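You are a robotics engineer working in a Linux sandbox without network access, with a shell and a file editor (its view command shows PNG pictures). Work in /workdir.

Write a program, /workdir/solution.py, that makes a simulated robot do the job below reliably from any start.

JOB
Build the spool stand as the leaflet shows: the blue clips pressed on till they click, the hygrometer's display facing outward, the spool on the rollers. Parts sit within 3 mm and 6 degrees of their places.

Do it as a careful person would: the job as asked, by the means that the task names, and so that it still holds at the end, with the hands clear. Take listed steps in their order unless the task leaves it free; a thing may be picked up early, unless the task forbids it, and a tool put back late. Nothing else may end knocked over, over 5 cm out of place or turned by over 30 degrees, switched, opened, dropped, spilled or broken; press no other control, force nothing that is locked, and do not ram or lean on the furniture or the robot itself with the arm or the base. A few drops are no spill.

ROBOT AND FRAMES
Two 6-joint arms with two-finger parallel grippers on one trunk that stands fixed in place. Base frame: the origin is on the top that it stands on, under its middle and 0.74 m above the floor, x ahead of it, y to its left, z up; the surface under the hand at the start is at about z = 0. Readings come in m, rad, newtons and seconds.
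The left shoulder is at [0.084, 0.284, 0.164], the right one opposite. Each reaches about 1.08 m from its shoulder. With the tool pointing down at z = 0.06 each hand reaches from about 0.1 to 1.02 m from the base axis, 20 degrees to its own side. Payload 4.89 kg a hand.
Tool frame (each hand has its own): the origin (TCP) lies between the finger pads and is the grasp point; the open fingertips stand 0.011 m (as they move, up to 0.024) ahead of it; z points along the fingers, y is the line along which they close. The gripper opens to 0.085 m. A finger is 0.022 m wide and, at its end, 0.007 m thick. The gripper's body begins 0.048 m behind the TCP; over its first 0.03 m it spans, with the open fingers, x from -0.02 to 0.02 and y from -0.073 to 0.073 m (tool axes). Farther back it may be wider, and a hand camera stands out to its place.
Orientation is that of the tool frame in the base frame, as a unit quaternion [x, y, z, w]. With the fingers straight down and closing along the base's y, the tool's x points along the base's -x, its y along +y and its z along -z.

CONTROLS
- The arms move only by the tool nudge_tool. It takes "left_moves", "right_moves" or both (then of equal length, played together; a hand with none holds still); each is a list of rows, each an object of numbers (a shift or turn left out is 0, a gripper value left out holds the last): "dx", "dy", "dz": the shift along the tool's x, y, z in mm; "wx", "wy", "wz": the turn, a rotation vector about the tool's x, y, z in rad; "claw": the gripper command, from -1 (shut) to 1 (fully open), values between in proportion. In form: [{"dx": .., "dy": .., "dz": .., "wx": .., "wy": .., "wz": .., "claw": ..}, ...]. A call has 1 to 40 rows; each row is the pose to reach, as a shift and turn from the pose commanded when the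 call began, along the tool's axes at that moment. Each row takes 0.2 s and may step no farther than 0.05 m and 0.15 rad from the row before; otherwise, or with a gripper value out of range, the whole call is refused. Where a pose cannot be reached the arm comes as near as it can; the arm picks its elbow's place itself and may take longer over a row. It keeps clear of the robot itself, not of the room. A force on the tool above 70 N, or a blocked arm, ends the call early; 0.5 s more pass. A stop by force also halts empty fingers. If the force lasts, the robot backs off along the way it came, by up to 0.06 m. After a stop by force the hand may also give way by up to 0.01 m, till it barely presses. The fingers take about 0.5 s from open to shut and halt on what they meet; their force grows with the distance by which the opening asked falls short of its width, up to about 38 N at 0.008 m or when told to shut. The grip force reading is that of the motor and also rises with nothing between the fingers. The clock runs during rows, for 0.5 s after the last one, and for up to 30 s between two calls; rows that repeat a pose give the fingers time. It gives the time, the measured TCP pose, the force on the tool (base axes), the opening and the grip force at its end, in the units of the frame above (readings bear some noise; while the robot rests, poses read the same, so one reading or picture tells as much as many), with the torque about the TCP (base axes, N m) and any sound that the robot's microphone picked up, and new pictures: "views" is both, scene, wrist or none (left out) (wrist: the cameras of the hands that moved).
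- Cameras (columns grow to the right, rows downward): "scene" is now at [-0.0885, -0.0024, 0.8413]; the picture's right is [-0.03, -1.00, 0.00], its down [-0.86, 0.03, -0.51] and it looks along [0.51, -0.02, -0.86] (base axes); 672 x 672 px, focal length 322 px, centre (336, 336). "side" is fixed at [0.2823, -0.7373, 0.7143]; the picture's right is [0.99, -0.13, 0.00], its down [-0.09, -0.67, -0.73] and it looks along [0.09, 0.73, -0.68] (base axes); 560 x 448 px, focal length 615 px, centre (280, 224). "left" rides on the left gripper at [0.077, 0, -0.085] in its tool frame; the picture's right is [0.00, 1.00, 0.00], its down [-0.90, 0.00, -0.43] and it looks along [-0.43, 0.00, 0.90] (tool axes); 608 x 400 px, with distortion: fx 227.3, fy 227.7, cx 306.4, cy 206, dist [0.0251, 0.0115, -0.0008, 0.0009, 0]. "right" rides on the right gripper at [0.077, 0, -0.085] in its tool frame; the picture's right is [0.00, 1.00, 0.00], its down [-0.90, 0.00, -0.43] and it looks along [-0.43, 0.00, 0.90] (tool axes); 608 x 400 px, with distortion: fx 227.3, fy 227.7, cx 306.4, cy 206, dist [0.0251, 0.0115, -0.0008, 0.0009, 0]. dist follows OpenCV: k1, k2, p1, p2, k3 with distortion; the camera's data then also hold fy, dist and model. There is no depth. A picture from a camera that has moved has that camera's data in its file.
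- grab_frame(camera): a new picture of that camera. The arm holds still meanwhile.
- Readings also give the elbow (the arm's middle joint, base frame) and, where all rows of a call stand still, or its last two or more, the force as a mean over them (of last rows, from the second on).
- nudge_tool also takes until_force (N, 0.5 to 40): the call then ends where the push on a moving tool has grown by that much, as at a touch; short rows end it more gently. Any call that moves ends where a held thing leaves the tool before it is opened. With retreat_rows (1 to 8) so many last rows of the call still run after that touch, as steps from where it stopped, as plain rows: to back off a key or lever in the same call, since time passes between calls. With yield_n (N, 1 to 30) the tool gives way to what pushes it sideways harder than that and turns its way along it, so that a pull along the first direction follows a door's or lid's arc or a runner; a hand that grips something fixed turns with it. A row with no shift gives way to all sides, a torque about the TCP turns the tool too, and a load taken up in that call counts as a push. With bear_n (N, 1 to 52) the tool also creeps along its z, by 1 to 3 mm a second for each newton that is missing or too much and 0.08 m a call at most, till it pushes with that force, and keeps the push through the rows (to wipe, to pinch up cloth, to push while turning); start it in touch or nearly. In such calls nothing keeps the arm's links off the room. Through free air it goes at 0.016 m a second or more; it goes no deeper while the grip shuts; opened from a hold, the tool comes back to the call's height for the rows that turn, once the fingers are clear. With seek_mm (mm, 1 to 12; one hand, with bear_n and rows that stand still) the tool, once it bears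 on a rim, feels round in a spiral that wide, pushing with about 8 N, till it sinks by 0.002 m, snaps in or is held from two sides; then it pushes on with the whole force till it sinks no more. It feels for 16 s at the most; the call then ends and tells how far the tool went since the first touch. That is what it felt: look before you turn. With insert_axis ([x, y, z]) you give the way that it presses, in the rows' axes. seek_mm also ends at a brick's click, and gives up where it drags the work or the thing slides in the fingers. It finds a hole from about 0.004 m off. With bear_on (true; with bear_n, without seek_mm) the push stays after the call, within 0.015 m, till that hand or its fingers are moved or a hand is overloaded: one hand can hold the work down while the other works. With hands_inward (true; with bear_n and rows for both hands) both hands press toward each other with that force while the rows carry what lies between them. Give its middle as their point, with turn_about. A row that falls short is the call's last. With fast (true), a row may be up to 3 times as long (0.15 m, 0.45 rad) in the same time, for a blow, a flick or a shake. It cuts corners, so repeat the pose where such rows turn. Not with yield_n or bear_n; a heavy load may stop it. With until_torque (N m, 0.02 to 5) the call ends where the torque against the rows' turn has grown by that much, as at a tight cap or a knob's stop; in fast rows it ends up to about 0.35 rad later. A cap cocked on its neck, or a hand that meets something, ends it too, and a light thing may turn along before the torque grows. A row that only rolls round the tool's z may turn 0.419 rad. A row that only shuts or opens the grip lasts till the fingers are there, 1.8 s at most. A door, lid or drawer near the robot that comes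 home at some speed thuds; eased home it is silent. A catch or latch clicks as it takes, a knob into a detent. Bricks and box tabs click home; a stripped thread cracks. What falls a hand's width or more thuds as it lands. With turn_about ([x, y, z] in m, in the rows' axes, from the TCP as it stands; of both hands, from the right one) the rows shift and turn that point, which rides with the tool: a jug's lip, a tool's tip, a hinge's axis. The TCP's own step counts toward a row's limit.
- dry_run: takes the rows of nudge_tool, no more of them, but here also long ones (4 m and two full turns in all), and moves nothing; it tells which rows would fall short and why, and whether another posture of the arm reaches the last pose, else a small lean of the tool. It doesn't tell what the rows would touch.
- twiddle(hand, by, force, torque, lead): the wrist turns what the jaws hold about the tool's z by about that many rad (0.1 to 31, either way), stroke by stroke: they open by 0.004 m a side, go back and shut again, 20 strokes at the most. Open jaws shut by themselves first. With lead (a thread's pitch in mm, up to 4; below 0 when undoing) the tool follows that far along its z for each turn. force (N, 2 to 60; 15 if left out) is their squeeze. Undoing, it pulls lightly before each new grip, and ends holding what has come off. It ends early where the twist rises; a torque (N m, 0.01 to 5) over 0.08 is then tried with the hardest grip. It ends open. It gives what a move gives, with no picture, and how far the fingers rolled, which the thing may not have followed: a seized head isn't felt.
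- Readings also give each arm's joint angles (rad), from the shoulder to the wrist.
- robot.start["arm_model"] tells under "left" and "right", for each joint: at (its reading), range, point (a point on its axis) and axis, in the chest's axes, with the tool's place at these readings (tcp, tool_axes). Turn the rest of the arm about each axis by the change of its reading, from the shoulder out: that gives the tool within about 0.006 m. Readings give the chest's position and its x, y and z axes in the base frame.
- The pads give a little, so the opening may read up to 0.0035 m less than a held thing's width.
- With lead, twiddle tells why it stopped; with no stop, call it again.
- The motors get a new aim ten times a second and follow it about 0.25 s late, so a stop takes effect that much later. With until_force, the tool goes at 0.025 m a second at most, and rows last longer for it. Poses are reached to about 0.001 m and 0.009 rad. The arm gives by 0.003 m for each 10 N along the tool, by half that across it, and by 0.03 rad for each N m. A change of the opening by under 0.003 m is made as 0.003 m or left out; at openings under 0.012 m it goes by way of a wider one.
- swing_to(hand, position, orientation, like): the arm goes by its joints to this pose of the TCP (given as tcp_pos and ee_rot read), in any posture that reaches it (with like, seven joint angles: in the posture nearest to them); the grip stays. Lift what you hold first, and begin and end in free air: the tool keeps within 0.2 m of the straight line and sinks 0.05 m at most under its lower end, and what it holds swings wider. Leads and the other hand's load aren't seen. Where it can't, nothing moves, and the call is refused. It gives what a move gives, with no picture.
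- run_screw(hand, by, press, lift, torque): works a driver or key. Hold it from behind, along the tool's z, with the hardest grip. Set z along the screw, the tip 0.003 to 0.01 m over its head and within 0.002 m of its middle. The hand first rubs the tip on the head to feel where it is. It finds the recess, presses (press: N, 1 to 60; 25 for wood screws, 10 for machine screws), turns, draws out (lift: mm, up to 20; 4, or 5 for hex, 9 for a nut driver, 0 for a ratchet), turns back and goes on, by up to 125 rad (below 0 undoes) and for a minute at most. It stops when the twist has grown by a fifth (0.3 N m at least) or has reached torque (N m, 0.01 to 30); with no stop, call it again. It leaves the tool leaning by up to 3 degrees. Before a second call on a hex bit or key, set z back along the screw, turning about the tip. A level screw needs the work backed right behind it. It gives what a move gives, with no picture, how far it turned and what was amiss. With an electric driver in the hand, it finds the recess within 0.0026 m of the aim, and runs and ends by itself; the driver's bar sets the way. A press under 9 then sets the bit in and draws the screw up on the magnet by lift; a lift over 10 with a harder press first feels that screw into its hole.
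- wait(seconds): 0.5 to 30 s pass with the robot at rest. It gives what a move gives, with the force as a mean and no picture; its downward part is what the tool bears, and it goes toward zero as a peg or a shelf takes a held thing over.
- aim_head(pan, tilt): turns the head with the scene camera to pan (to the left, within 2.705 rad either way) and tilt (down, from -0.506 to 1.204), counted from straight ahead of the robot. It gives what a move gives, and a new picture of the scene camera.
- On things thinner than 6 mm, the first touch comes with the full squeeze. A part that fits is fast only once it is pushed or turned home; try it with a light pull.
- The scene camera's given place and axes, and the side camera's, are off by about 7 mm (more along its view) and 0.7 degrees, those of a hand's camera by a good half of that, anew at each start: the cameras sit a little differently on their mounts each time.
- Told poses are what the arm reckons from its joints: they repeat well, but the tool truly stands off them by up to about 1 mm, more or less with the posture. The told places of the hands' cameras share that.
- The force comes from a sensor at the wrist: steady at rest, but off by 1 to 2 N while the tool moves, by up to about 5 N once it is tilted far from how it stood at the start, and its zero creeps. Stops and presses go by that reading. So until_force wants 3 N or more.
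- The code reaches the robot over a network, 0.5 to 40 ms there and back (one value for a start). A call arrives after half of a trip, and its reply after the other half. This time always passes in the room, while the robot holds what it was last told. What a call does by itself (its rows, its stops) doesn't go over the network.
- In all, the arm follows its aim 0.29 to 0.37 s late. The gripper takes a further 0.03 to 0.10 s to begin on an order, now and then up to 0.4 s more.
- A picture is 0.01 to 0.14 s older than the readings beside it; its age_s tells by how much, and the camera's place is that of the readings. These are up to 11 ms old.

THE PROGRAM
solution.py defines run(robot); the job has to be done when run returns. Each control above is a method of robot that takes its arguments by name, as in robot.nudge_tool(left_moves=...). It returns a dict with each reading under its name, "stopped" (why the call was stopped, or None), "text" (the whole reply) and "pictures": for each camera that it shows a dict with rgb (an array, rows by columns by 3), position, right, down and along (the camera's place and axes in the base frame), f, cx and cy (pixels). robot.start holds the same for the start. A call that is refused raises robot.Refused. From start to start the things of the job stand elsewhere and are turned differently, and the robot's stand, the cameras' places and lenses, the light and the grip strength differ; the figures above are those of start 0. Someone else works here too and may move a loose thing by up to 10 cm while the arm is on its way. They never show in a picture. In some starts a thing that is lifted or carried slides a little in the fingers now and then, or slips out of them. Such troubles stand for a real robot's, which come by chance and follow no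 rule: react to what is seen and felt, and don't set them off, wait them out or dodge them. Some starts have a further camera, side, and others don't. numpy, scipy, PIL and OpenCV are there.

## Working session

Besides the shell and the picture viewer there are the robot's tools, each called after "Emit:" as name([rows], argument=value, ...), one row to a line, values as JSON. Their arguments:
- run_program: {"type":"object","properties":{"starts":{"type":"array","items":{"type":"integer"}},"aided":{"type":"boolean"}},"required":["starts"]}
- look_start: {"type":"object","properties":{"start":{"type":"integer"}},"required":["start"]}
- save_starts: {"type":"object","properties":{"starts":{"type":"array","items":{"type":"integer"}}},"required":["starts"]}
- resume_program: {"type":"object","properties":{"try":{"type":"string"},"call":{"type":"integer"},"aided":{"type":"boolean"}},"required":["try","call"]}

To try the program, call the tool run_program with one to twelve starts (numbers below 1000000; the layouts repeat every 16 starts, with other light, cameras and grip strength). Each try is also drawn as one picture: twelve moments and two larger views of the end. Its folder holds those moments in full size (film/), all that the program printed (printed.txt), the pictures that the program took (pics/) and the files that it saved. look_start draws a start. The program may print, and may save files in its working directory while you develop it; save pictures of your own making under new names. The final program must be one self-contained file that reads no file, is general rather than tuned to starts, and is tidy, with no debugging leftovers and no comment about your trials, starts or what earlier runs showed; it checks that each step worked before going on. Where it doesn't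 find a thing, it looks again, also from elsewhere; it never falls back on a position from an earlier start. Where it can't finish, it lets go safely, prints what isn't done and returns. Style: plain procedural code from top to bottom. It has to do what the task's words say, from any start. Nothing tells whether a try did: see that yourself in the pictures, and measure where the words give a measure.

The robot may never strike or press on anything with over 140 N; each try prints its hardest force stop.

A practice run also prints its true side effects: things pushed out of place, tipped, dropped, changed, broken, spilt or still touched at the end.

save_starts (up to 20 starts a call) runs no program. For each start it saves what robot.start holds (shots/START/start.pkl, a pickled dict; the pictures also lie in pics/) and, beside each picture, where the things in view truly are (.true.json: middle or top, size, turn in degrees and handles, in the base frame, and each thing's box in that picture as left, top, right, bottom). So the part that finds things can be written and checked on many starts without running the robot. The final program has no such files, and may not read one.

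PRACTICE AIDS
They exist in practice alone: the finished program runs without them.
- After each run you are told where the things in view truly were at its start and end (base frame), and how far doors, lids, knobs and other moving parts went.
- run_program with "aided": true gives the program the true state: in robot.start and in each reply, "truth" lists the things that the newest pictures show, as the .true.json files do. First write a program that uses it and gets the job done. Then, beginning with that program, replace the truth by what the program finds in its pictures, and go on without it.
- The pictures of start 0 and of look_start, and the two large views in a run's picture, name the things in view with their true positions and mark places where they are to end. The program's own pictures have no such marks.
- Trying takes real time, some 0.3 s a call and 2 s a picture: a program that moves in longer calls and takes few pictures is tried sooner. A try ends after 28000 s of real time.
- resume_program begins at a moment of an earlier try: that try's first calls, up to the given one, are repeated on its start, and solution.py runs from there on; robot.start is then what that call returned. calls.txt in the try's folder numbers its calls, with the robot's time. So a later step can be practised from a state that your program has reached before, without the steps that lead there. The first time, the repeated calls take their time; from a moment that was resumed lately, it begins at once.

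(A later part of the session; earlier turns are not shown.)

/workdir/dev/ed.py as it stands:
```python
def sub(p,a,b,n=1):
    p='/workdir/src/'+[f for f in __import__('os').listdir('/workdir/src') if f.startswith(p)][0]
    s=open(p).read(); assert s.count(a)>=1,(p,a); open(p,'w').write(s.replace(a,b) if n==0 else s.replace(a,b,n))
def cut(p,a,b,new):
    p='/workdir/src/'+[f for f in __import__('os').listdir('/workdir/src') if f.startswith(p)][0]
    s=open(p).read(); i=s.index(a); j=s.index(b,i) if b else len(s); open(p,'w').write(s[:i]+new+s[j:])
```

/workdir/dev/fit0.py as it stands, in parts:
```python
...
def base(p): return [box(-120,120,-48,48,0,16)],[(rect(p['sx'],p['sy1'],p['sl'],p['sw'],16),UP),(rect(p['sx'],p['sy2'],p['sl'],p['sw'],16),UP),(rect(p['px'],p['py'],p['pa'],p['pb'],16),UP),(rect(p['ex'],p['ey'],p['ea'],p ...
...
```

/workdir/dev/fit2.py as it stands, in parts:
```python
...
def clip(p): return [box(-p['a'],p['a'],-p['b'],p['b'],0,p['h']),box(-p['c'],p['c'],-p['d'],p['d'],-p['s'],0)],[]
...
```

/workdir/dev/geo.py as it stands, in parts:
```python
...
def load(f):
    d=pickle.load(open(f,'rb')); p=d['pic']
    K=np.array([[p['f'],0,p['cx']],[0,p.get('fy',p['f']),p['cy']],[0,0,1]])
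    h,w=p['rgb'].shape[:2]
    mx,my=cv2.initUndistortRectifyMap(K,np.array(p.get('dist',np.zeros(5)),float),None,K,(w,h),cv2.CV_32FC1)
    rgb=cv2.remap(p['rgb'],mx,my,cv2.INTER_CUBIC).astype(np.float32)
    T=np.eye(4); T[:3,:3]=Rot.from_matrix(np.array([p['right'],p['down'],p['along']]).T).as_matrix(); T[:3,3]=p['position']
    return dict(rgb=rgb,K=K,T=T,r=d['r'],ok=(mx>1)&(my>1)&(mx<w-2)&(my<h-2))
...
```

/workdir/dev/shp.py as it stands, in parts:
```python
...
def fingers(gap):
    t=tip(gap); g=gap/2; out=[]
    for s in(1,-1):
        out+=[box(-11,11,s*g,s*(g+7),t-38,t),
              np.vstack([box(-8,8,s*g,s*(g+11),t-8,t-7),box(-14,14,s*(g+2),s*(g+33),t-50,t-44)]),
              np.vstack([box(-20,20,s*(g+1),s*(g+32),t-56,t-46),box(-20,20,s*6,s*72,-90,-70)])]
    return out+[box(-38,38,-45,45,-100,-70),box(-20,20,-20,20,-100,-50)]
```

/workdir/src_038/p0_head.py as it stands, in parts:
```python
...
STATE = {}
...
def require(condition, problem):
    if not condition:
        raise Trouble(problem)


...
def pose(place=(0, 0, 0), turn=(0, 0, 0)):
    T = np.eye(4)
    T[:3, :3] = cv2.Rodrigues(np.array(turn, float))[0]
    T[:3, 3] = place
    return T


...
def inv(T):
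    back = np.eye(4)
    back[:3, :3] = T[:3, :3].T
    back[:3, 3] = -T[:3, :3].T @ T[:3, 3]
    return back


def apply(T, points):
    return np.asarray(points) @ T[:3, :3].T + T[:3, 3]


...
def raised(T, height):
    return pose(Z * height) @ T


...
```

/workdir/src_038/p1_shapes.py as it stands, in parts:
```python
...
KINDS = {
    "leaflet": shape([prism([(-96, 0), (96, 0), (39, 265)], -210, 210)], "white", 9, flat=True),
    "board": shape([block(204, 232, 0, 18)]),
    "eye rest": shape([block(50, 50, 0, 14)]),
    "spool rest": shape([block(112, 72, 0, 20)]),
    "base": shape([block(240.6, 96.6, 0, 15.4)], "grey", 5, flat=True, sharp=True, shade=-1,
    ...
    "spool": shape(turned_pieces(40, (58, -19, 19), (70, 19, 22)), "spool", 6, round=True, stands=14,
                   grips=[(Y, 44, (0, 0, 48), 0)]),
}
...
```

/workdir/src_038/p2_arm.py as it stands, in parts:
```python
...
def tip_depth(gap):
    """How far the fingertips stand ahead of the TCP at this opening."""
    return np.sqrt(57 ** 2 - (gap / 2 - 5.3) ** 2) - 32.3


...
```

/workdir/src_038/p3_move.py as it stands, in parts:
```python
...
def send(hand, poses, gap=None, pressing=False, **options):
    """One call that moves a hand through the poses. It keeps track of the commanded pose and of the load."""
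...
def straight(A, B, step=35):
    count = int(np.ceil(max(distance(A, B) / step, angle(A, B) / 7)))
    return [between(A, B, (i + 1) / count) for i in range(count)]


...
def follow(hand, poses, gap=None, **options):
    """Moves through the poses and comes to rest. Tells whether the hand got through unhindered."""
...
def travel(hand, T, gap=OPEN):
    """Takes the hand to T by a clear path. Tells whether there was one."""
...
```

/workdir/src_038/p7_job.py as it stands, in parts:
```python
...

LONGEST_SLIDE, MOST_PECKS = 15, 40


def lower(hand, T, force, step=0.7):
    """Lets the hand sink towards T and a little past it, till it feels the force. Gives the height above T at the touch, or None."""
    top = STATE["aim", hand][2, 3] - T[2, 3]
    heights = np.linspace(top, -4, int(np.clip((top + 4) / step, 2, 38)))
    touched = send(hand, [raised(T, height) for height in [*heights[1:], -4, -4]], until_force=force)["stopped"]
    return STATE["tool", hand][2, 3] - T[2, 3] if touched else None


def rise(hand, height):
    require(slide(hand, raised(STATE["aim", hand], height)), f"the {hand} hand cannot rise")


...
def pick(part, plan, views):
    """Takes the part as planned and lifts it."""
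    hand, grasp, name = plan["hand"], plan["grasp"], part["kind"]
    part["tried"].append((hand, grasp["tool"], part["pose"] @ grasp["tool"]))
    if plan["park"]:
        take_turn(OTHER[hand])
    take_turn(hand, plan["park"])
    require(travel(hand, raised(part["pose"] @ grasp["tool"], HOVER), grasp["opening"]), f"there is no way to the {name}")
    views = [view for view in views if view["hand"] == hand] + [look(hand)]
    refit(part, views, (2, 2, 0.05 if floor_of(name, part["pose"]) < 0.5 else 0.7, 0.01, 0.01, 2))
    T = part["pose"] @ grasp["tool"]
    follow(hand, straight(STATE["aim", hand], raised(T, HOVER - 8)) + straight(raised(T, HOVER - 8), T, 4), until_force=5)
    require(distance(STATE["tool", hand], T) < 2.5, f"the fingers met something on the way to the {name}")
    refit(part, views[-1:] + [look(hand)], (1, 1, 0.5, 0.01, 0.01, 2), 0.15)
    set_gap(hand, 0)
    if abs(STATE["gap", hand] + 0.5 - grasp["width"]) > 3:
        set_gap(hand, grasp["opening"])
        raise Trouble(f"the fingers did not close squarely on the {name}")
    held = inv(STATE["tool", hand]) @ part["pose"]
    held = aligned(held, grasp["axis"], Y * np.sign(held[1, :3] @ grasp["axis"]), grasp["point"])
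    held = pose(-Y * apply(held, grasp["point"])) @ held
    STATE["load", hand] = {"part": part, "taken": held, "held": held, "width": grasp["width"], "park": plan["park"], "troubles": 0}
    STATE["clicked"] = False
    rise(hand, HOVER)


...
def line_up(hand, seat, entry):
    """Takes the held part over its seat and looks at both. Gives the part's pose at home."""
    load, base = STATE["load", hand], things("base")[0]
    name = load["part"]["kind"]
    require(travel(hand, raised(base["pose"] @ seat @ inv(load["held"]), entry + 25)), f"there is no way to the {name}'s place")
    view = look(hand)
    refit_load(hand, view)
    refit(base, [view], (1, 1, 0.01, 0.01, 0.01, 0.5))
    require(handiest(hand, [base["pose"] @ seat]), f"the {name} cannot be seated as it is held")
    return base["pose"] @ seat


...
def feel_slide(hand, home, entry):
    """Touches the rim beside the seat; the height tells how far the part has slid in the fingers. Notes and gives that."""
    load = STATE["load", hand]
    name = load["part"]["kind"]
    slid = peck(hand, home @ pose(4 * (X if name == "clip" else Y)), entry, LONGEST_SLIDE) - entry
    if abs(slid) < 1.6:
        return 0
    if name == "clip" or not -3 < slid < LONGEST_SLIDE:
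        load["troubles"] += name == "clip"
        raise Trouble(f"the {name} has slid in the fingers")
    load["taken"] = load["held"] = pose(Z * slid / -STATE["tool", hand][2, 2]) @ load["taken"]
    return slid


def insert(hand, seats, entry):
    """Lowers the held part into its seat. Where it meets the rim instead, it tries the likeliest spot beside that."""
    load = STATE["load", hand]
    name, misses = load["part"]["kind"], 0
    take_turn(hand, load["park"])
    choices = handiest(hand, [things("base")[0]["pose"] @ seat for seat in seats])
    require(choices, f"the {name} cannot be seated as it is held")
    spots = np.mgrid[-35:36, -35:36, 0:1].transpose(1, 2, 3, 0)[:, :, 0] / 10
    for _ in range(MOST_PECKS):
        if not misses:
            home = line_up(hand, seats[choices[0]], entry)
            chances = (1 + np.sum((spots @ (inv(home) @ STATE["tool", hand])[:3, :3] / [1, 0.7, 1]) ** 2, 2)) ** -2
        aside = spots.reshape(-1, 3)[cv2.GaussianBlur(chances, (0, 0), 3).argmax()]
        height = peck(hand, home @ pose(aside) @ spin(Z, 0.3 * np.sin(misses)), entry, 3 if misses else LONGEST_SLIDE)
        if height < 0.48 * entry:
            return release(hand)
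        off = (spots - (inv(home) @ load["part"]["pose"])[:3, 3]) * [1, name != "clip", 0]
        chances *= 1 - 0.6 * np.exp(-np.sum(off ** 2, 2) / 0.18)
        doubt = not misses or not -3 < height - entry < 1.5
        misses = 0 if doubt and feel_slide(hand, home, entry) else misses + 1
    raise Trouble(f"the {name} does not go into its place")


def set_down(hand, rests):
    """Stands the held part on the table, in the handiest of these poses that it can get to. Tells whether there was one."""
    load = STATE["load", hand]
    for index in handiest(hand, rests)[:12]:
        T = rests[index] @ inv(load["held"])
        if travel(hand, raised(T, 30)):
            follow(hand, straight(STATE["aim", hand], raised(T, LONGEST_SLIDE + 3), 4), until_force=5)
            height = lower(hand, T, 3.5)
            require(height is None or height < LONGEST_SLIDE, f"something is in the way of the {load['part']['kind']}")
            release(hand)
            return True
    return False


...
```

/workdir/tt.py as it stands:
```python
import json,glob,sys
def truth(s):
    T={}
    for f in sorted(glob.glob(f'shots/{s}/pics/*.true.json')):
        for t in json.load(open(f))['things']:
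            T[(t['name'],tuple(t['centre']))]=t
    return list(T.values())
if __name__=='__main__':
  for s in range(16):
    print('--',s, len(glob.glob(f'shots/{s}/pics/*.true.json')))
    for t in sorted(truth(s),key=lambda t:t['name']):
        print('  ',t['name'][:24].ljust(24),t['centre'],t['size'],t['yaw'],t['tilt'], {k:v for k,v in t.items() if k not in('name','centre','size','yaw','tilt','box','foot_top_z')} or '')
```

View /workdir/pics/a.png

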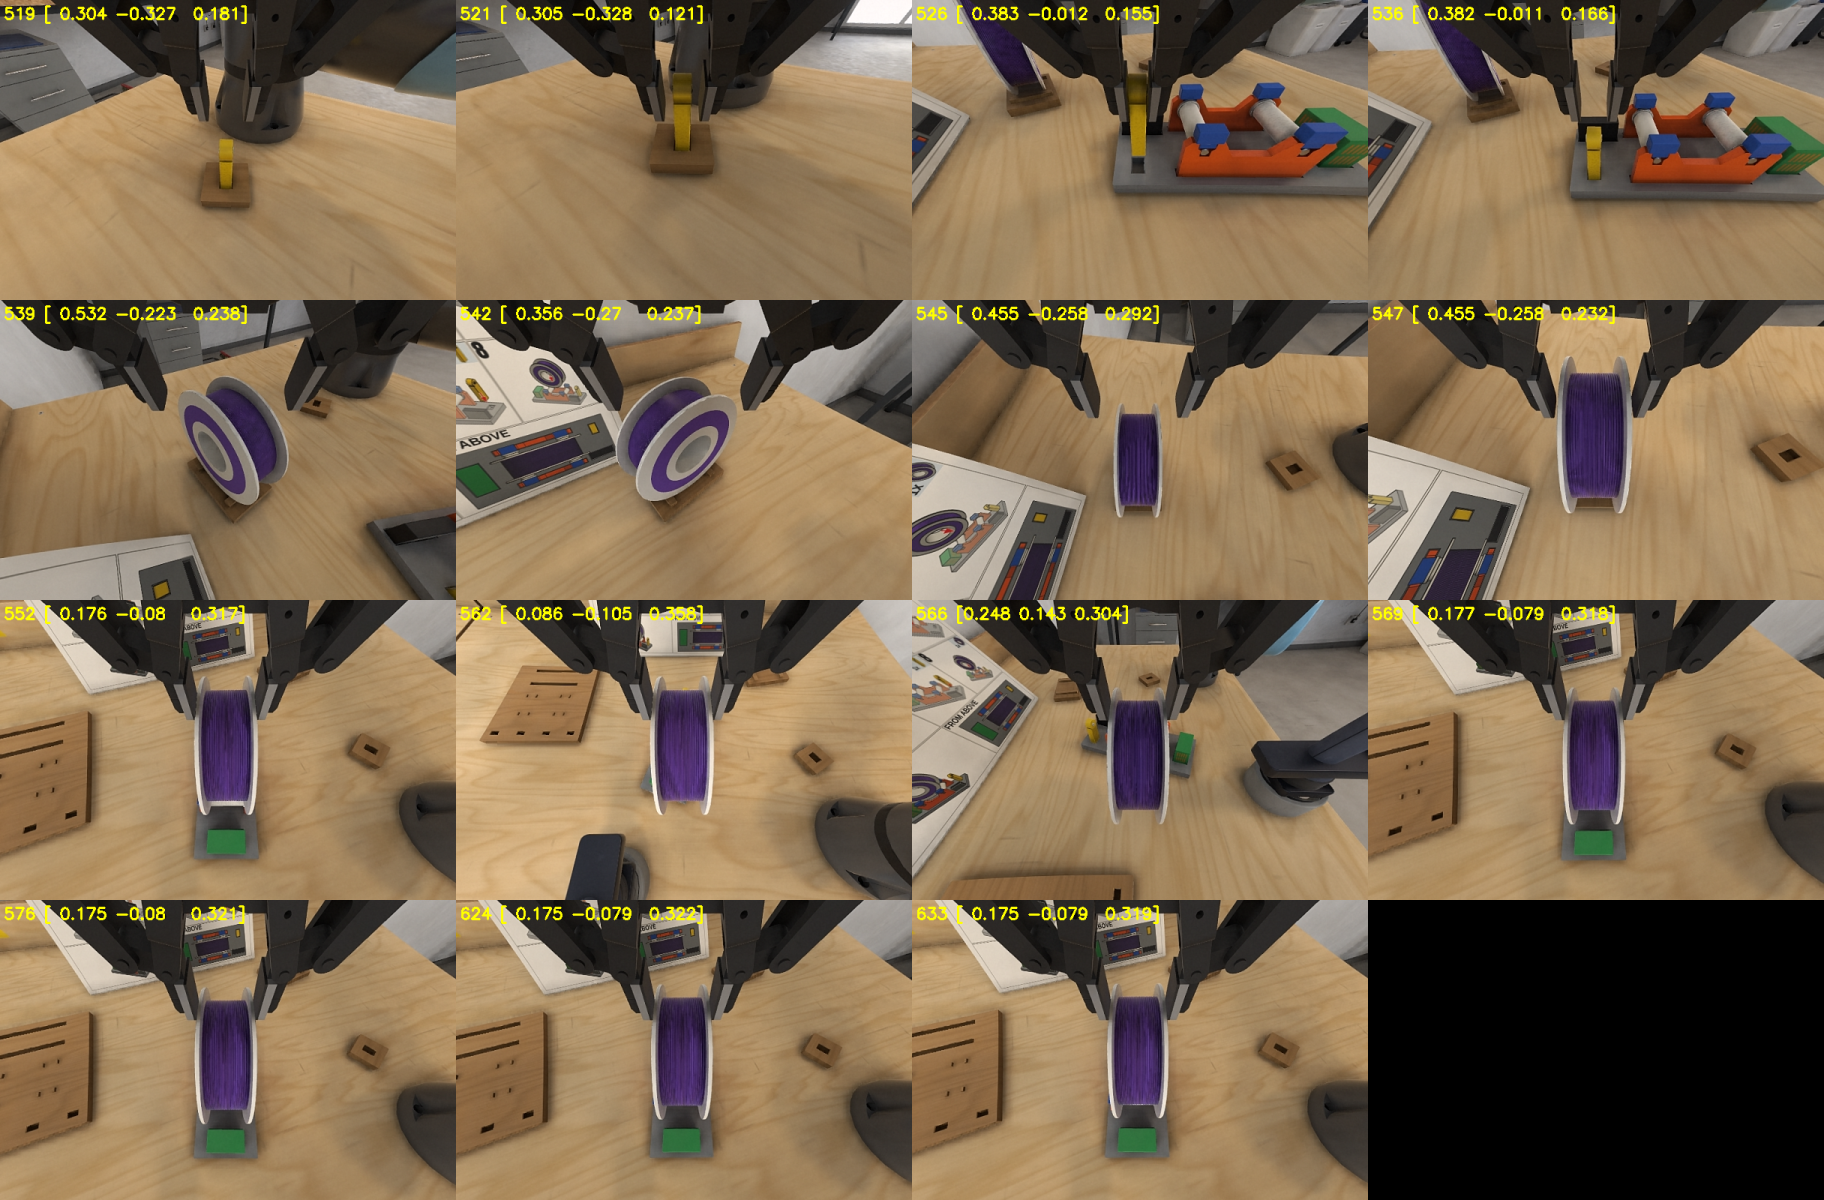

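```bash
cd /workdir; for f in runs/0[123]*/dev.txt; do grep -v "   best" $f | awk -v f=$f '/^[0-9]+ plan /{p=$3" lean "$NF} /in hand/{h=$0; sub(/.*in hand/,"",h); if(w){print "      after:",h; w=0}} /  felt/ && $3!="0"{print substr(f,6,12),p,"slid",$3,"| before:",h; w=1}'; done | cut -c1-170
```

```text
021_start15/ frame lean 0) slid 12.3 | before:  [-0.3  0.1 -0.1] [-0.   0.1  0. ] 0.71 err [ 0.8  0.4 10.7] y-126.0 t1
      after:  [-0.8 -0.2 -0.5] [-0.   0.4 -0. ] 0.94 err [ 0.6  0.9 -1. ] y-126.0 t1
023_start17/ hygrometer lean 0) slid 5.7 | before:  [1.5 0.2 0. ] [0. 0. 0.] 0.48 
      after:  [-0.4  0.  -0.1] [ 0. -0.  0.] 0.86 
023_start29/ frame lean 0) slid 2.2 | before:  [ 0.5  0.2 -0. ] [ 0.  -0.1  0. ] 0.87 
      after:  [1.5 0.1 0.1] [0.  0.1 0. ] 0.76 
026_start30/ pod lean 0) slid 5.0 | before:  [2.2 0.2 0.4] [ 0.  -0.1  0. ] 0.52 
      after:  [-0.2 -0.2  0.2] [-0.   0.2 -0. ] 0.86 
026_start61/ pod lean 0) slid 4.3 | before:  [-1.7 -0.  -0.1] [ 0. -0. -0.] 0.37 
      after:  [-0.2 -0.2  0.2] [-0.  0. -0.] 0.82 
027_start10/ frame lean 0) slid 6.9 | before:  [1.3 0.6 0. ] [0.  0.  0.1] 0.72 err [1.2 0.4 7.1] y-168.0 t0
      after:  [ 0.5  0.2 -0.1] [ 0.  -0.1 -0. ] 0.96 err [-0.  -0.6 -0.2] y-168.0 t0
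029_start9/d pod lean 0) slid 1.7 | before:  [ 1.1 -0.2  0. ] [-0.  0. -0.] 0.6 err [-0.9 -1.3  2.2] y-34.0 t1
      after:  [ 0.1 -0.1  0.4] [ 0.   0.1 -0. ] 0.87 err [-0.5 -0.6 -0.4] y-34.0 t1
033_start40/ hygrometer lean 20) slid 2.2 | before:  [-0.1 -0.2 -0.1] [-0.  0. -0.] 0.45 err [-1.6 -0.3  1.2] y-148.0 t1
      after:  [-1.4 -0.2  0.1] [-0.  0. -0.] 0.77 err [ 0.5  1.2 -0.5] y-148.0 t1
035_start9/d frame lean 0) slid 6.4 | before:  [-0.3 -0.   0.1] [ 0. -0. -0.] 0.72 err [-0.7  0.1  5.8] y146.0 t0
      after:  [-0.7 -0.  -0.1] [-0.   0.2  0. ] 0.89 err [-0.2 -0.8 -0.1] y146.0 t0
035_start9/d roller lean 0) slid -2.1 | before:  [ 0.   0.2 -0. ] [ 0. -0.  0.] 0.43 err [-0.7 -1.4  1.9] y41.0 t95
      after:  [0.5 0.  0.4] [0. 0. 0.] 0.36 err [-1.2 -1.4  3.3] y39.0 t95
037_start47/ frame lean 0) slid 8.5 | before:  [-0.1 -0.5  0. ] [-0.1  0.  -0.1] 0.62 err [0.2 0.4 8.4] y-126.0 t1
      after:  [-0.1 -0.4 -0.1] [-0.1  0.  -0. ] 0.87 err [ 0.4  0.5 -0.3] y-127.0 t0
037_start47/ eye lean 10) slid 1.8 | before:  [-0.1 -0.1 -0. ] [ 0. -0. -0.] 0.72 err [-0.8  0.7  1.9] y53.0 t1
      after:  [-0.1 -0.1  0. ] [ 0. -0. -0.] 0.82 err [ 0.3 -0.1 -0.5] y53.0 t1
037_start56/ hygrometer lean 10) slid 4.8 | before:  [ 0.1 -0.4  0.1] [-0. -0. -0.] 0.61 err [-0.1 -0.6  4.9] y-147.0 t1
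      after:  [-0.3  0.1 -0. ] [-0. -0.  0.] 0.75 err [-0.9  0.  -0.7] y-147.0 t1
037_start56/ eye lean 20) slid 2.1 | before:  [ 1.4 -0.   0. ] [ 0. -0. -0.] 0.75 err [-1.   1.4  1.5] y33.0 t0
      after:  [ 1.4 -0.   0. ] [ 0.  -0.1 -0. ] 0.83 err [-0.7  1.3  0.2] y32.0 t0
```

```bash
cd /workdir && python3 - <<'EOF'
exec(open('/workdir/dev/ed.py').read())
sub('p7','LONGEST_SLIDE, MOST_PECKS = 15, 40','MOST_PECKS = 40')
cut('p7','def lower(','def rise(','''def lower(hand, T, force):
    """Lets the hand sink towards T and a little past it, till it feels the force. Gives the height above T at the touch, or None."""
    heights = [*np.arange(STATE["aim", hand][2, 3] - T[2, 3], -4, -0.7)[1:], -4, -4, -4]
    for stretch in np.array_split(heights, 1 + len(heights) // 40):
        if send(hand, [raised(T, height) for height in stretch], until_force=force)["stopped"]:
            return STATE["tool", hand][2, 3] - T[2, 3]
    return None


''')
sub('p7','''    STATE["load", hand] = {"part": part, "taken": held, "held": held, "width": grasp["width"], "park": plan["park"], "troubles": 0}
''','''    # A part can slide by as much as it reaches in between the fingers.
    slack = tip_depth(grasp["width"]) - apply(held, KINDS[name]["corners"])[:, 2].min()
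    STATE["load", hand] = {"part": part, "taken": held, "held": held, "width": grasp["width"], "slack": np.clip(slack, 15, 40),
                           "park": plan["park"], "troubles": 0}
''')
sub('p7','''    require(travel(hand, raised(base["pose"] @ seat @ inv(load["held"]), entry + 25)), f"there is no way to the {name}'s place")
''','''    hover = raised(base["pose"] @ seat @ inv(load["held"]), entry + max(25, load["slack"] + 2))
    require(travel(hand, hover), f"there is no way to the {name}'s place")
''')
sub('p7','''else Y)), entry, LONGEST_SLIDE) - entry''','''else Y)), entry, load["slack"]) - entry''')
sub('p7','''not -3 < slid < LONGEST_SLIDE:''','''not -3 < slid < load["slack"]:''')
sub('p7','''pose(Z * slid / -STATE["tool", hand][2, 2]) @ load["taken"]''','''pose(-slid * STATE["tool", hand][2, :3]) @ load["taken"]''')
sub('p7','''entry, 3 if misses else LONGEST_SLIDE)
        if height < 0.48 * entry:''','''entry, 3 if misses else load["slack"])
        # The spool has no narrow seat to miss: it is on the rollers at the touch, however far it has slid.
        if height < (load["slack"] if name == "spool" else 0.48 * entry):''')
sub('p7','''        if travel(hand, raised(T, 30)):
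            follow(hand, straight(STATE["aim", hand], raised(T, LONGEST_SLIDE + 3), 4), until_force=5)
            height = lower(hand, T, 3.5)
            require(height is None or height < LONGEST_SLIDE,''','''        if travel(hand, raised(T, load["slack"] + 10)):
            height = lower(hand, T, 3.5)
            require(height is None or height < load["slack"],''')
sub('p1','grips=[(Y, 44, (0, 0, 48), 0)]','grips=[(Y, 44, (0, 0, 38), 0)]')
EOF
grep -n "LONGEST\|lower(" src/*.py; (python3 dev/pl.py 0 1 2 3 4 5 6 7 > /tmp/a.txt &  python3 dev/pl.py 8 9 10 11 12 13 14 15 > /tmp/b.txt; wait); cat /tmp/a.txt /tmp/b.txt | awk '{print $1,$2,$3,$4,$11,$12,$13,$14}'; grep -c FAIL /tmp/a.txt /tmp/b.txt
```

```text
src/p7_job.py:6:def lower(hand, T, force):
src/p7_job.py:102:    height = lower(hand, T, 3.5)
src/p7_job.py:104:    return (lower(hand, T, 10) or 0) if 2.5 < height < entry - 1.3 else height
src/p7_job.py:151:            height = lower(hand, T, 3.5)
src/p7_job.py:163:            height = lower(hand, T, 3.5)
src/p7_job.py:187:    height = lower(hand, T, 4)
src/p7_job.py:316:        lower(hand, raised(STATE["aim", hand], -floor_of(part["kind"], part["pose"])), 4)
0 28 fra:l/4/0 fra:l/4/0 pod:l/3/0 hyg:r/6/0 eye:r/12/20 spo:r/4/0
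1 18 fra:l/4/0 fra:l/4/0 pod:r/30/20 hyg:r/3/0 eye:r/7/10 spo:l/4/0
2 20 fra:l/4/0 fra:l/4/0 pod:r/4/0 hyg:l/5/0 eye:r/13/10 spo:r/4/0
3 19 fra:l/4/0 fra:l/4/0 pod:r/4/0 hyg:r/10/10 eye:r/3/0 spo:r/4/0
4 40 fra:l/4/0 fra:l/4/0 pod:r/9/10 hyg:r/3/0 eye:r/8/10 spo:r/4/0
5 34 fra:l/4/0 fra:l/4/0 pod:r/4/0 hyg:r/11/10 eye:r/17/20 spo:r/4/0
6 23 fra:l/4/0 fra:l/4/0 pod:r/30/30 hyg:l/4/0 eye:r/7/10 spo:r/4/0
7 24 fra:l/4/0 fra:l/4/0 pod:r/13/10 hyg:l/4/0 eye:r/19/20 spo:l/4/0
8 25 fra:l/4/0 fra:l/4/0 pod:r/9/10 hyg:r/7/10 eye:r/18/20 spo:l/4/0
9 22 fra:r/4/0 fra:r/4/0 pod:l/3/0 hyg:r/5/0 eye:r/18/20 spo:r/4/0
10 18 fra:l/4/0 fra:l/4/0 pod:r/9/10 hyg:l1/20/20 eye:r/4/0 spo:l/4/0
11 24 fra:l/4/0 fra:l/4/0 pod:l/3/0 hyg:l/4/0 eye:r/18/20 spo:r/4/0
12 25 fra:l/4/0 fra:l/4/0 pod:r/4/0 hyg:l/3/0 eye:r/6/10 spo:r/3/0
13 48 fra:l/4/0 fra:l/4/0 pod:l/4/0 hyg:l/5/0 eye:r/6/10 spo:r/4/0
14 27 fra:l/4/0 fra:l/4/0 pod:r/4/0 hyg:r/4/0 eye:r/18/20 spo:l/4/0
15 39 fra:l/4/0 fra:l/4/0 pod:l/4/0 hyg:r/5/0 eye:r/13/10 spo:l/4/0
/tmp/a.txt:0
/tmp/b.txt:0
```

```bash
cd /workdir; ls; ls src dev; wc -l src/*; diff -r src src_038
```

```text
__pycache__
dev
mk.sh
pics
runs
shots
solution.py
src
src_020
src_023
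src_026
src_028
src_030
src_034
src_038
start0
tt.py
dev:
C0.npy
C0left.npy
acc.py
cal0.py
cal1.py
cg.py
cg2.py
chk.py
ck.py
col.py
cz.py
dg.py
dims.py
drop.py
dropc.py
dropf.py
dropt.py
e1.py
e10.py
e2.py
e3.py
e4.py
e5.py
e6.py
e7.py
e8.py
e9.py
ed.py
fit0.py
fit1.py
fit2.py
fz.py
geo.py
hy.py
ih.py
ih2.py
ih3.py
ih4.py
k0.py
lib0.py
lib1.py
lint.py
mc.py
mkres.py
mont.py
nw.py
o1.py
o2.py
pk.py
pl.py
pp.py
r1.py
rf.py
rp.py
rw.py
shp.py
sl.py
sm.sh
sv.py
t1.py
t2.py
t3.py
vh.py
vw.py
wrap.py

src:
p0_head.py
p1_shapes.py
p2_arm.py
p3_move.py
p4_vision.py
p5_look.py
p6_plan.py
p7_job.py
   98 src/p0_head.py
  193 src/p1_shapes.py
  131 src/p2_arm.py
  234 src/p3_move.py
  396 src/p4_vision.py
  195 src/p5_look.py
  163 src/p6_plan.py
  339 src/p7_job.py
 1749 total
diff -r src/p1_shapes.py src_038/p1_shapes.py
127c127
<                    grips=[(Y, 44, (0, 0, 38), 0)]),
---
>                    grips=[(Y, 44, (0, 0, 48), 0)]),
diff -r src/p7_job.py src_038/p7_job.py
3c3
< MOST_PECKS = 40
---
> LONGEST_SLIDE, MOST_PECKS = 15, 40
6c6
< def lower(hand, T, force):
---
> def lower(hand, T, force, step=0.7):
8,12c8,11
<     heights = [*np.arange(STATE["aim", hand][2, 3] - T[2, 3], -4, -0.7)[1:], -4, -4, -4]
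<     for stretch in np.array_split(heights, 1 + len(heights) // 40):
<         if send(hand, [raised(T, height) for height in stretch], until_force=force)["stopped"]:
<             return STATE["tool", hand][2, 3] - T[2, 3]
<     return None
---
>     top = STATE["aim", hand][2, 3] - T[2, 3]
>     heights = np.linspace(top, -4, int(np.clip((top + 4) / step, 2, 38)))
>     touched = send(hand, [raised(T, height) for height in [*heights[1:], -4, -4]], until_force=force)["stopped"]
>     return STATE["tool", hand][2, 3] - T[2, 3] if touched else None
47,50c46
<     # A part can slide by as much as it reaches in between the fingers.
<     slack = tip_depth(grasp["width"]) - apply(held, KINDS[name]["corners"])[:, 2].min()
<     STATE["load", hand] = {"part": part, "taken": held, "held": held, "width": grasp["width"], "slack": np.clip(slack, 15, 40),
<                            "park": plan["park"], "troubles": 0}
---
>     STATE["load", hand] = {"part": part, "taken": held, "held": held, "width": grasp["width"], "park": plan["park"], "troubles": 0}
86,87c82
<     hover = raised(base["pose"] @ seat @ inv(load["held"]), entry + max(25, load["slack"] + 2))
<     require(travel(hand, hover), f"there is no way to the {name}'s place")
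---
>     require(travel(hand, raised(base["pose"] @ seat @ inv(load["held"]), entry + 25)), f"there is no way to the {name}'s place")
111c106
<     slid = peck(hand, home @ pose(4 * (X if name == "clip" else Y)), entry, load["slack"]) - entry
---
>     slid = peck(hand, home @ pose(4 * (X if name == "clip" else Y)), entry, LONGEST_SLIDE) - entry
114c109
<     if name == "clip" or not -3 < slid < load["slack"]:
---
>     if name == "clip" or not -3 < slid < LONGEST_SLIDE:
117c112
<     load["taken"] = load["held"] = pose(-slid * STATE["tool", hand][2, :3]) @ load["taken"]
---
>     load["taken"] = load["held"] = pose(Z * slid / -STATE["tool", hand][2, 2]) @ load["taken"]
134,136c129,130
<         height = peck(hand, home @ pose(aside) @ spin(Z, 0.3 * np.sin(misses)), entry, 3 if misses else load["slack"])
<         # The spool has no narrow seat to miss: it is on the rollers at the touch, however far it has slid.
<         if height < (load["slack"] if name == "spool" else 0.48 * entry):
---
>         height = peck(hand, home @ pose(aside) @ spin(Z, 0.3 * np.sin(misses)), entry, 3 if misses else LONGEST_SLIDE)
>         if height < 0.48 * entry:
150c144,145
<         if travel(hand, raised(T, load["slack"] + 10)):
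---
>         if travel(hand, raised(T, 30)):
>             follow(hand, straight(STATE["aim", hand], raised(T, LONGEST_SLIDE + 3), 4), until_force=5)
152c147
<             require(height is None or height < load["slack"], f"something is in the way of the {load['part']['kind']}")
---
>             require(height is None or height < LONGEST_SLIDE, f"something is in the way of the {load['part']['kind']}")
```

```bash
cd /workdir; cat src/p7_job.py; cat mk.sh; cat dev/sm.sh
```

```text
# ---------------------------------------------------------------- handling parts

MOST_PECKS = 40


def lower(hand, T, force):
    """Lets the hand sink towards T and a little past it, till it feels the force. Gives the height above T at the touch, or None."""
    heights = [*np.arange(STATE["aim", hand][2, 3] - T[2, 3], -4, -0.7)[1:], -4, -4, -4]
    for stretch in np.array_split(heights, 1 + len(heights) // 40):
        if send(hand, [raised(T, height) for height in stretch], until_force=force)["stopped"]:
            return STATE["tool", hand][2, 3] - T[2, 3]
    return None


def rise(hand, height):
    require(slide(hand, raised(STATE["aim", hand], height)), f"the {hand} hand cannot rise")


def refit(thing, views, freedom, least=0.35):
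    """Corrects a thing's pose a little, provided that the last of the pictures bears it out."""
    T = refine(thing, thing["pose"], views, freedom, (3, 3, 2, 1.5, 1.5))
    require(agreement(thing, T, views[-1:]) > least, f"the {thing['kind']} is not where it was")
    set_pose(thing, T)


def pick(part, plan, views):
    """Takes the part as planned and lifts it."""
    hand, grasp, name = plan["hand"], plan["grasp"], part["kind"]
    part["tried"].append((hand, grasp["tool"], part["pose"] @ grasp["tool"]))
    if plan["park"]:
        take_turn(OTHER[hand])
    take_turn(hand, plan["park"])
    require(travel(hand, raised(part["pose"] @ grasp["tool"], HOVER), grasp["opening"]), f"there is no way to the {name}")
    views = [view for view in views if view["hand"] == hand] + [look(hand)]
    refit(part, views, (2, 2, 0.05 if floor_of(name, part["pose"]) < 0.5 else 0.7, 0.01, 0.01, 2))
    T = part["pose"] @ grasp["tool"]
    follow(hand, straight(STATE["aim", hand], raised(T, HOVER - 8)) + straight(raised(T, HOVER - 8), T, 4), until_force=5)
    require(distance(STATE["tool", hand], T) < 2.5, f"the fingers met something on the way to the {name}")
    refit(part, views[-1:] + [look(hand)], (1, 1, 0.5, 0.01, 0.01, 2), 0.15)
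    set_gap(hand, 0)
    if abs(STATE["gap", hand] + 0.5 - grasp["width"]) > 3:
        set_gap(hand, grasp["opening"])
        raise Trouble(f"the fingers did not close squarely on the {name}")
    held = inv(STATE["tool", hand]) @ part["pose"]
    held = aligned(held, grasp["axis"], Y * np.sign(held[1, :3] @ grasp["axis"]), grasp["point"])
    held = pose(-Y * apply(held, grasp["point"])) @ held
    # A part can slide by as much as it reaches in between the fingers.
    slack = tip_depth(grasp["width"]) - apply(held, KINDS[name]["corners"])[:, 2].min()
    STATE["load", hand] = {"part": part, "taken": held, "held": held, "width": grasp["width"], "slack": np.clip(slack, 15, 40),
                           "park": plan["park"], "troubles": 0}
    STATE["clicked"] = False
    rise(hand, HOVER)


def refit_load(hand, view):
    """Finds how the part lies in the fingers now."""
    load, tool = STATE["load", hand], STATE["tool", hand]
    part, freedom = load["part"], (0.6, 0.4, 0.6, 0.2, 0.5, 0.2)
    fits = [refine(part, tool @ pose(aside * X) @ load["taken"], [view], freedom, (3, 3, 2, 1.5), tool[:3, :3])
            for aside in (0, -1.5, 1.5)]
    part["pose"] = max(fits, key=lambda T: agreement(part, T, [view], 3) + 0.08 * (T is fits[0]))
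    load["held"] = inv(tool) @ part["pose"]


def release(hand):
    load, STATE["load", hand] = STATE["load", hand], None
    set_gap(hand, load["width"] + 8)
    rise(hand, HOVER - 15)


def handiest(hand, targets):
    """Those of these poses that the hand can give the part that it holds, by their indices, the handiest first."""
    load, idle, costs = STATE["load", hand], STATE["joints", OTHER[hand]], []
    for target in targets:
        tool = target @ inv(load["held"])
        q = joints_for(hand, tool) if lean(tool) < MOST_LEAN + 10 else None
        costs.append(np.inf if q is None else lean(tool) / 5 + abs(q - STATE["joints", hand]).max() + tightness(
            hand, idle, load["part"], raised(target, 2.5), load["held"], load["width"], load["width"] + 8, 1.2))
    return [index for index in np.argsort(costs) if costs[index] < np.inf]


def line_up(hand, seat, entry):
    """Takes the held part over its seat and looks at both. Gives the part's pose at home."""
    load, base = STATE["load", hand], things("base")[0]
    name = load["part"]["kind"]
    hover = raised(base["pose"] @ seat @ inv(load["held"]), entry + max(25, load["slack"] + 2))
    require(travel(hand, hover), f"there is no way to the {name}'s place")
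    view = look(hand)
    refit_load(hand, view)
    refit(base, [view], (1, 1, 0.01, 0.01, 0.01, 0.5))
    require(handiest(hand, [base["pose"] @ seat]), f"the {name} cannot be seated as it is held")
    return base["pose"] @ seat


def peck(hand, target, entry, spare):
    """Lowers the held part lightly onto the target, from so much above the rim. Gives the height at which it touches."""
    T, now = target @ inv(STATE["load", hand]["held"]), STATE["aim", hand]
    clear, above = raised(now, max(0, T[2, 3] + entry + spare - now[2, 3])), raised(T, entry + spare)
    # The wrist sticks at very small turns, so it comes to its pose from a larger one.
    twist = [above @ spin(Z, np.copysign(1.5, rotvec(inv(above) @ now)[2]))] * 2
    follow(hand, straight(now, clear, 8) + straight(clear, above, 4) + twist + [above], until_force=6)
    height = lower(hand, T, 3.5)
    require(height is not None, "the part met nothing in its place")
    return (lower(hand, T, 10) or 0) if 2.5 < height < entry - 1.3 else height


def feel_slide(hand, home, entry):
    """Touches the rim beside the seat; the height tells how far the part has slid in the fingers. Notes and gives that."""
    load = STATE["load", hand]
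    name = load["part"]["kind"]
    slid = peck(hand, home @ pose(4 * (X if name == "clip" else Y)), entry, load["slack"]) - entry
    if abs(slid) < 1.6:
        return 0
    if name == "clip" or not -3 < slid < load["slack"]:
        load["troubles"] += name == "clip"
        raise Trouble(f"the {name} has slid in the fingers")
    load["taken"] = load["held"] = pose(-slid * STATE["tool", hand][2, :3]) @ load["taken"]
    return slid


def insert(hand, seats, entry):
    """Lowers the held part into its seat. Where it meets the rim instead, it tries the likeliest spot beside that."""
    load = STATE["load", hand]
    name, misses = load["part"]["kind"], 0
    take_turn(hand, load["park"])
    choices = handiest(hand, [things("base")[0]["pose"] @ seat for seat in seats])
    require(choices, f"the {name} cannot be seated as it is held")
    spots = np.mgrid[-35:36, -35:36, 0:1].transpose(1, 2, 3, 0)[:, :, 0] / 10
    for _ in range(MOST_PECKS):
        if not misses:
            home = line_up(hand, seats[choices[0]], entry)
            chances = (1 + np.sum((spots @ (inv(home) @ STATE["tool", hand])[:3, :3] / [1, 0.7, 1]) ** 2, 2)) ** -2
        aside = spots.reshape(-1, 3)[cv2.GaussianBlur(chances, (0, 0), 3).argmax()]
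        height = peck(hand, home @ pose(aside) @ spin(Z, 0.3 * np.sin(misses)), entry, 3 if misses else load["slack"])
        # The spool has no narrow seat to miss: it is on the rollers at the touch, however far it has slid.
        if height < (load["slack"] if name == "spool" else 0.48 * entry):
            return release(hand)
        off = (spots - (inv(home) @ load["part"]["pose"])[:3, 3]) * [1, name != "clip", 0]
        chances *= 1 - 0.6 * np.exp(-np.sum(off ** 2, 2) / 0.18)
        doubt = not misses or not -3 < height - entry < 1.5
        misses = 0 if doubt and feel_slide(hand, home, entry) else misses + 1
    raise Trouble(f"the {name} does not go into its place")


def set_down(hand, rests):
    """Stands the held part on the table, in the handiest of these poses that it can get to. Tells whether there was one."""
    load = STATE["load", hand]
    for index in handiest(hand, rests)[:12]:
        T = rests[index] @ inv(load["held"])
        if travel(hand, raised(T, load["slack"] + 10)):
            height = lower(hand, T, 3.5)
            require(height is None or height < load["slack"], f"something is in the way of the {load['part']['kind']}")
            release(hand)
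            return True
    return False


def drag(part):
    """Draws a part out of a cramped place, the shut fingertips resting lightly on it. Tells whether there was a way."""
    for hand, T, shift in itertools.islice(plan_drags(part), 12):
        take_turn(hand)
        if travel(hand, raised(T, 25), 0):
            height = lower(hand, T, 3.5)
            require(height is not None and height < 5, f"the fingertips did not come down on the {part['kind']}")
            T = raised(T, height - 1.5)
            follow(hand, [T] + straight(T, shift @ T, 4), until_force=12)
            set_pose(part, pose((STATE["tool", hand] - T)[:3, 3] * [1, 1, 0]) @ part["pose"])
            rise(hand, 40)
            return True
    return False


def press(clip, home):
    """Pushes a clip down with the shut fingertips, harder and harder, till it clicks."""
    place = apply(home, (0, 0, 12 + tip_depth(0)))
    choices = [(hand, pose(place) @ spin(Z, yaw) @ DOWN) for hand in HANDS for yaw in range(0, 360, 30)]
    choices = [(abs(joints_for(hand, T) - STATE["joints", hand]).max() + 0.01 * distance(STATE["tool", hand], T), hand, T)
               for hand, T in choices
               if np.all(room(hand, T, finger_spheres(0), idle_joints(hand), others(clip)) > [3, 3, 6])]
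    for _, hand, T in sorted(choices, key=lambda choice: choice[0])[:6]:
        take_turn(hand)
        if travel(hand, raised(T, 25), 0):
            break
    else:
        raise Trouble("no hand can press the clip")
    slide(hand, raised(T, 9))
    height = lower(hand, T, 4)
    require(height is not None and height < 4, "the clip does not sit in its notch")
    rest_force = STATE["force", hand][2]
    for depth in np.arange(3, 36, 2.5):
        if not STATE["clicked"] and STATE["force", hand][2] - rest_force < 52:
            send(hand, [raised(T, height - depth)] * 2, pressing=True)
    slide(hand, raised(T, 40))
    require(STATE["clicked"], "the clip did not click")


# ---------------------------------------------------------------- the job

def seated(part, home, views):
    """Whether the pictures show the part at home, a display facing outward."""
    name = part["kind"]
    require(views, f"no camera gets a view of the {name}")
    home = raised(home, 1 if name == "clip" else 0)
    T = refine(part, home, views, (1, 1, 3, 2, 2, 2))
    if KINDS[name].get("display"):
        if right_way_round(part, T, views) is not T or sum(panel_votes(part, T, view).sum() for view in views) < 10:
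            return False
    return agreement(part, T, views) > GOOD_FIT and unlike(name, T, home) < 2.8


def fetch(name, seat):
    """Picks up a part for this seat and gives it. One that cannot be seated from where it lies is first put elsewhere."""
    base = things("base")[0]
    for _ in range(5):
        for thing in THINGS:
            if thing["pose"] is None and thing["seat"] is None:
                inspect(thing)
        loose = [part for part in things(name) if part["seat"] is None]
        part = min(loose, key=lambda part: distance(part["pose"], base["pose"] @ seat))
        views = inspect(part)
        check_around(middle_of(name, part["pose"]), views)
        homes = [base["pose"] @ twin for twin in twins(name, seat)]
        if unlike(name, part["pose"], homes[0]) < 6 and seated(part, homes[0], views):
            return part
        plan = plan_move(part, part["pose"], homes)
        if plan:
            pick(part, plan, views)
            return part
        plan, rest = plan_detour(part, homes)
        if plan:
            pick(part, plan, views)
            require(set_down(plan["hand"], [rest]) or put_away(plan["hand"]), f"the {name} cannot be put down")
        else:
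            require(drag(part), f"the {name} cannot be grasped where it lies")
    raise Trouble(f"the {name} cannot be turned the right way up")


def do_step(name, seat, entry):
    base = things("base")[0]
    part = loads()[0] if loads() else fetch(name, seat)
    for hand in HANDS:
        if STATE["load", hand]:
            insert(hand, twins(name, seat), entry)
            home = base["pose"] @ seat
            views = close_views(name, home, 2) if KINDS[name].get("display") else [look(hand)]
            require(name == "clip" and STATE["clicked"] or seated(part, home, views), f"the {name} is not seen in its place")
    if name == "clip" and not STATE["clicked"]:
        press(part, base["pose"] @ seat)
    part["seat"], STATE["clicked"] = seat, False
    set_pose(base, base["pose"])


def open_steps():
    return [step for step in STEPS if not any(part["seat"] is step[1] for part in THINGS)]


def put_away(hand):
    """Stands the held part on a bare spot of the table. Tells whether it could."""
    part = STATE["load", hand]["part"]
    take_turn(hand)
    ways = itertools.product(free_spots(part), KINDS[part["kind"]]["ups"], range(0, 360, 45))
    return set_down(hand, [resting(part["kind"], up, yaw, spot) for spot, up, yaw in ways])


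def recover():
    """After a trouble: lifts the hands clear and makes sure of the base. A part that gave trouble before is put down."""
    base = things("base")[0]
    for hand in HANDS:
        if room_now(hand, STATE["aim", hand], STATE["gap", hand])[:2].min() < 15:
            slide(hand, raised(STATE["aim", hand], 45))
    for hand in HANDS:
        load = STATE["load", hand]
        if base["pose"] is None or load and load["troubles"] != 1:
            inspect(base)
        if load:
            load["troubles"] += 1
            if load["troubles"] > 1:
                put_away(hand)


def review():
    """Looks at the stand from all round, and opens the steps again whose parts are gone from their places."""
    base = things("base")[0]
    spots = [apply(base["pose"], (x, 0, 40)) for x in (-40, 40, -40, 40)]
    views = look_at(hand_for(base["pose"][:3, 3]), spots, 250)
    if not views or is_gone(base, views):
        inspect(base)
    else:
        for part in riders(base):
            if is_gone(part, views) and not seated(part, part["pose"], close_views(part["kind"], part["pose"], 3)):
                lose(part)
    return not open_steps()


def build():
    """Takes the open steps in their order, and after a trouble gets back to a known state and goes on."""
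    upset = False
    for _ in range(len(STEPS) + MOST_TROUBLES):
        try:
            if upset:
                recover()
            upset = False
            if open_steps():
                do_step(*open_steps()[0])
            elif review():
                return
        except Trouble as problem:
            print("Trying again:", problem)
            STATE["troubles"], upset = STATE.get("troubles", 0) + 1, True


def let_go(hand):
    """Puts down what the hand holds, on a bare spot if it can, else on whatever lies below it."""
    if STATE["load", hand] and not put_away(hand):
        part = STATE["load", hand]["part"]
        lower(hand, raised(STATE["aim", hand], -floor_of(part["kind"], part["pose"])), 4)
        release(hand)


def run(robot):
    STATE.clear()
    STATE["robot"] = robot
    read_arms(robot.start)
    for _ in range(3):
        try:
            THINGS.clear()
            survey()
        except Trouble as problem:
            print("Looking again:", problem)
        else:
            build()
            break
    for hand in sorted(HANDS, key=lambda hand: not STATE["load", hand]):
        try:
            let_go(hand)
            take_turn(OTHER[hand])
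        except Trouble as problem:
            print("Cannot clear the hands:", problem)
    print("Not done: " + ", ".join(name for name, _, _ in open_steps()) if open_steps() else "The spool stand is built.")
#!/bin/bash
# usage: mk.sh [extra dev files]  -> solution.py
cd /workdir; cat src/p*.py "$@" > solution.py; python3 -m py_compile solution.py
#!/bin/bash
# one-line summaries of dev.txt
for d in "$@"; do echo -n "$d: "; grep -v "   best" $d/dev.txt | awk '/lower 3.5/{n++; printf "%s ",$4} /lower 10/{printf "(%s) ",$4} /  felt/{printf "f%s ",($3=="0"?"":"SLID"$3)} /seated/{printf "%s=%s%s | ",substr($3,1,4),$5,($4=="True"?"":"NO")} /lower 4 /{printf "p%s | ", $4} /TROUBLE/{printf "\n   T@%s %s %s %s %s %s; ",$1,$4,$5,$6,$7,$8} /^[0-9]* detour/{printf "D "} /gone\? .* True/{printf "GONE-%s ",$3}'; echo; done
```

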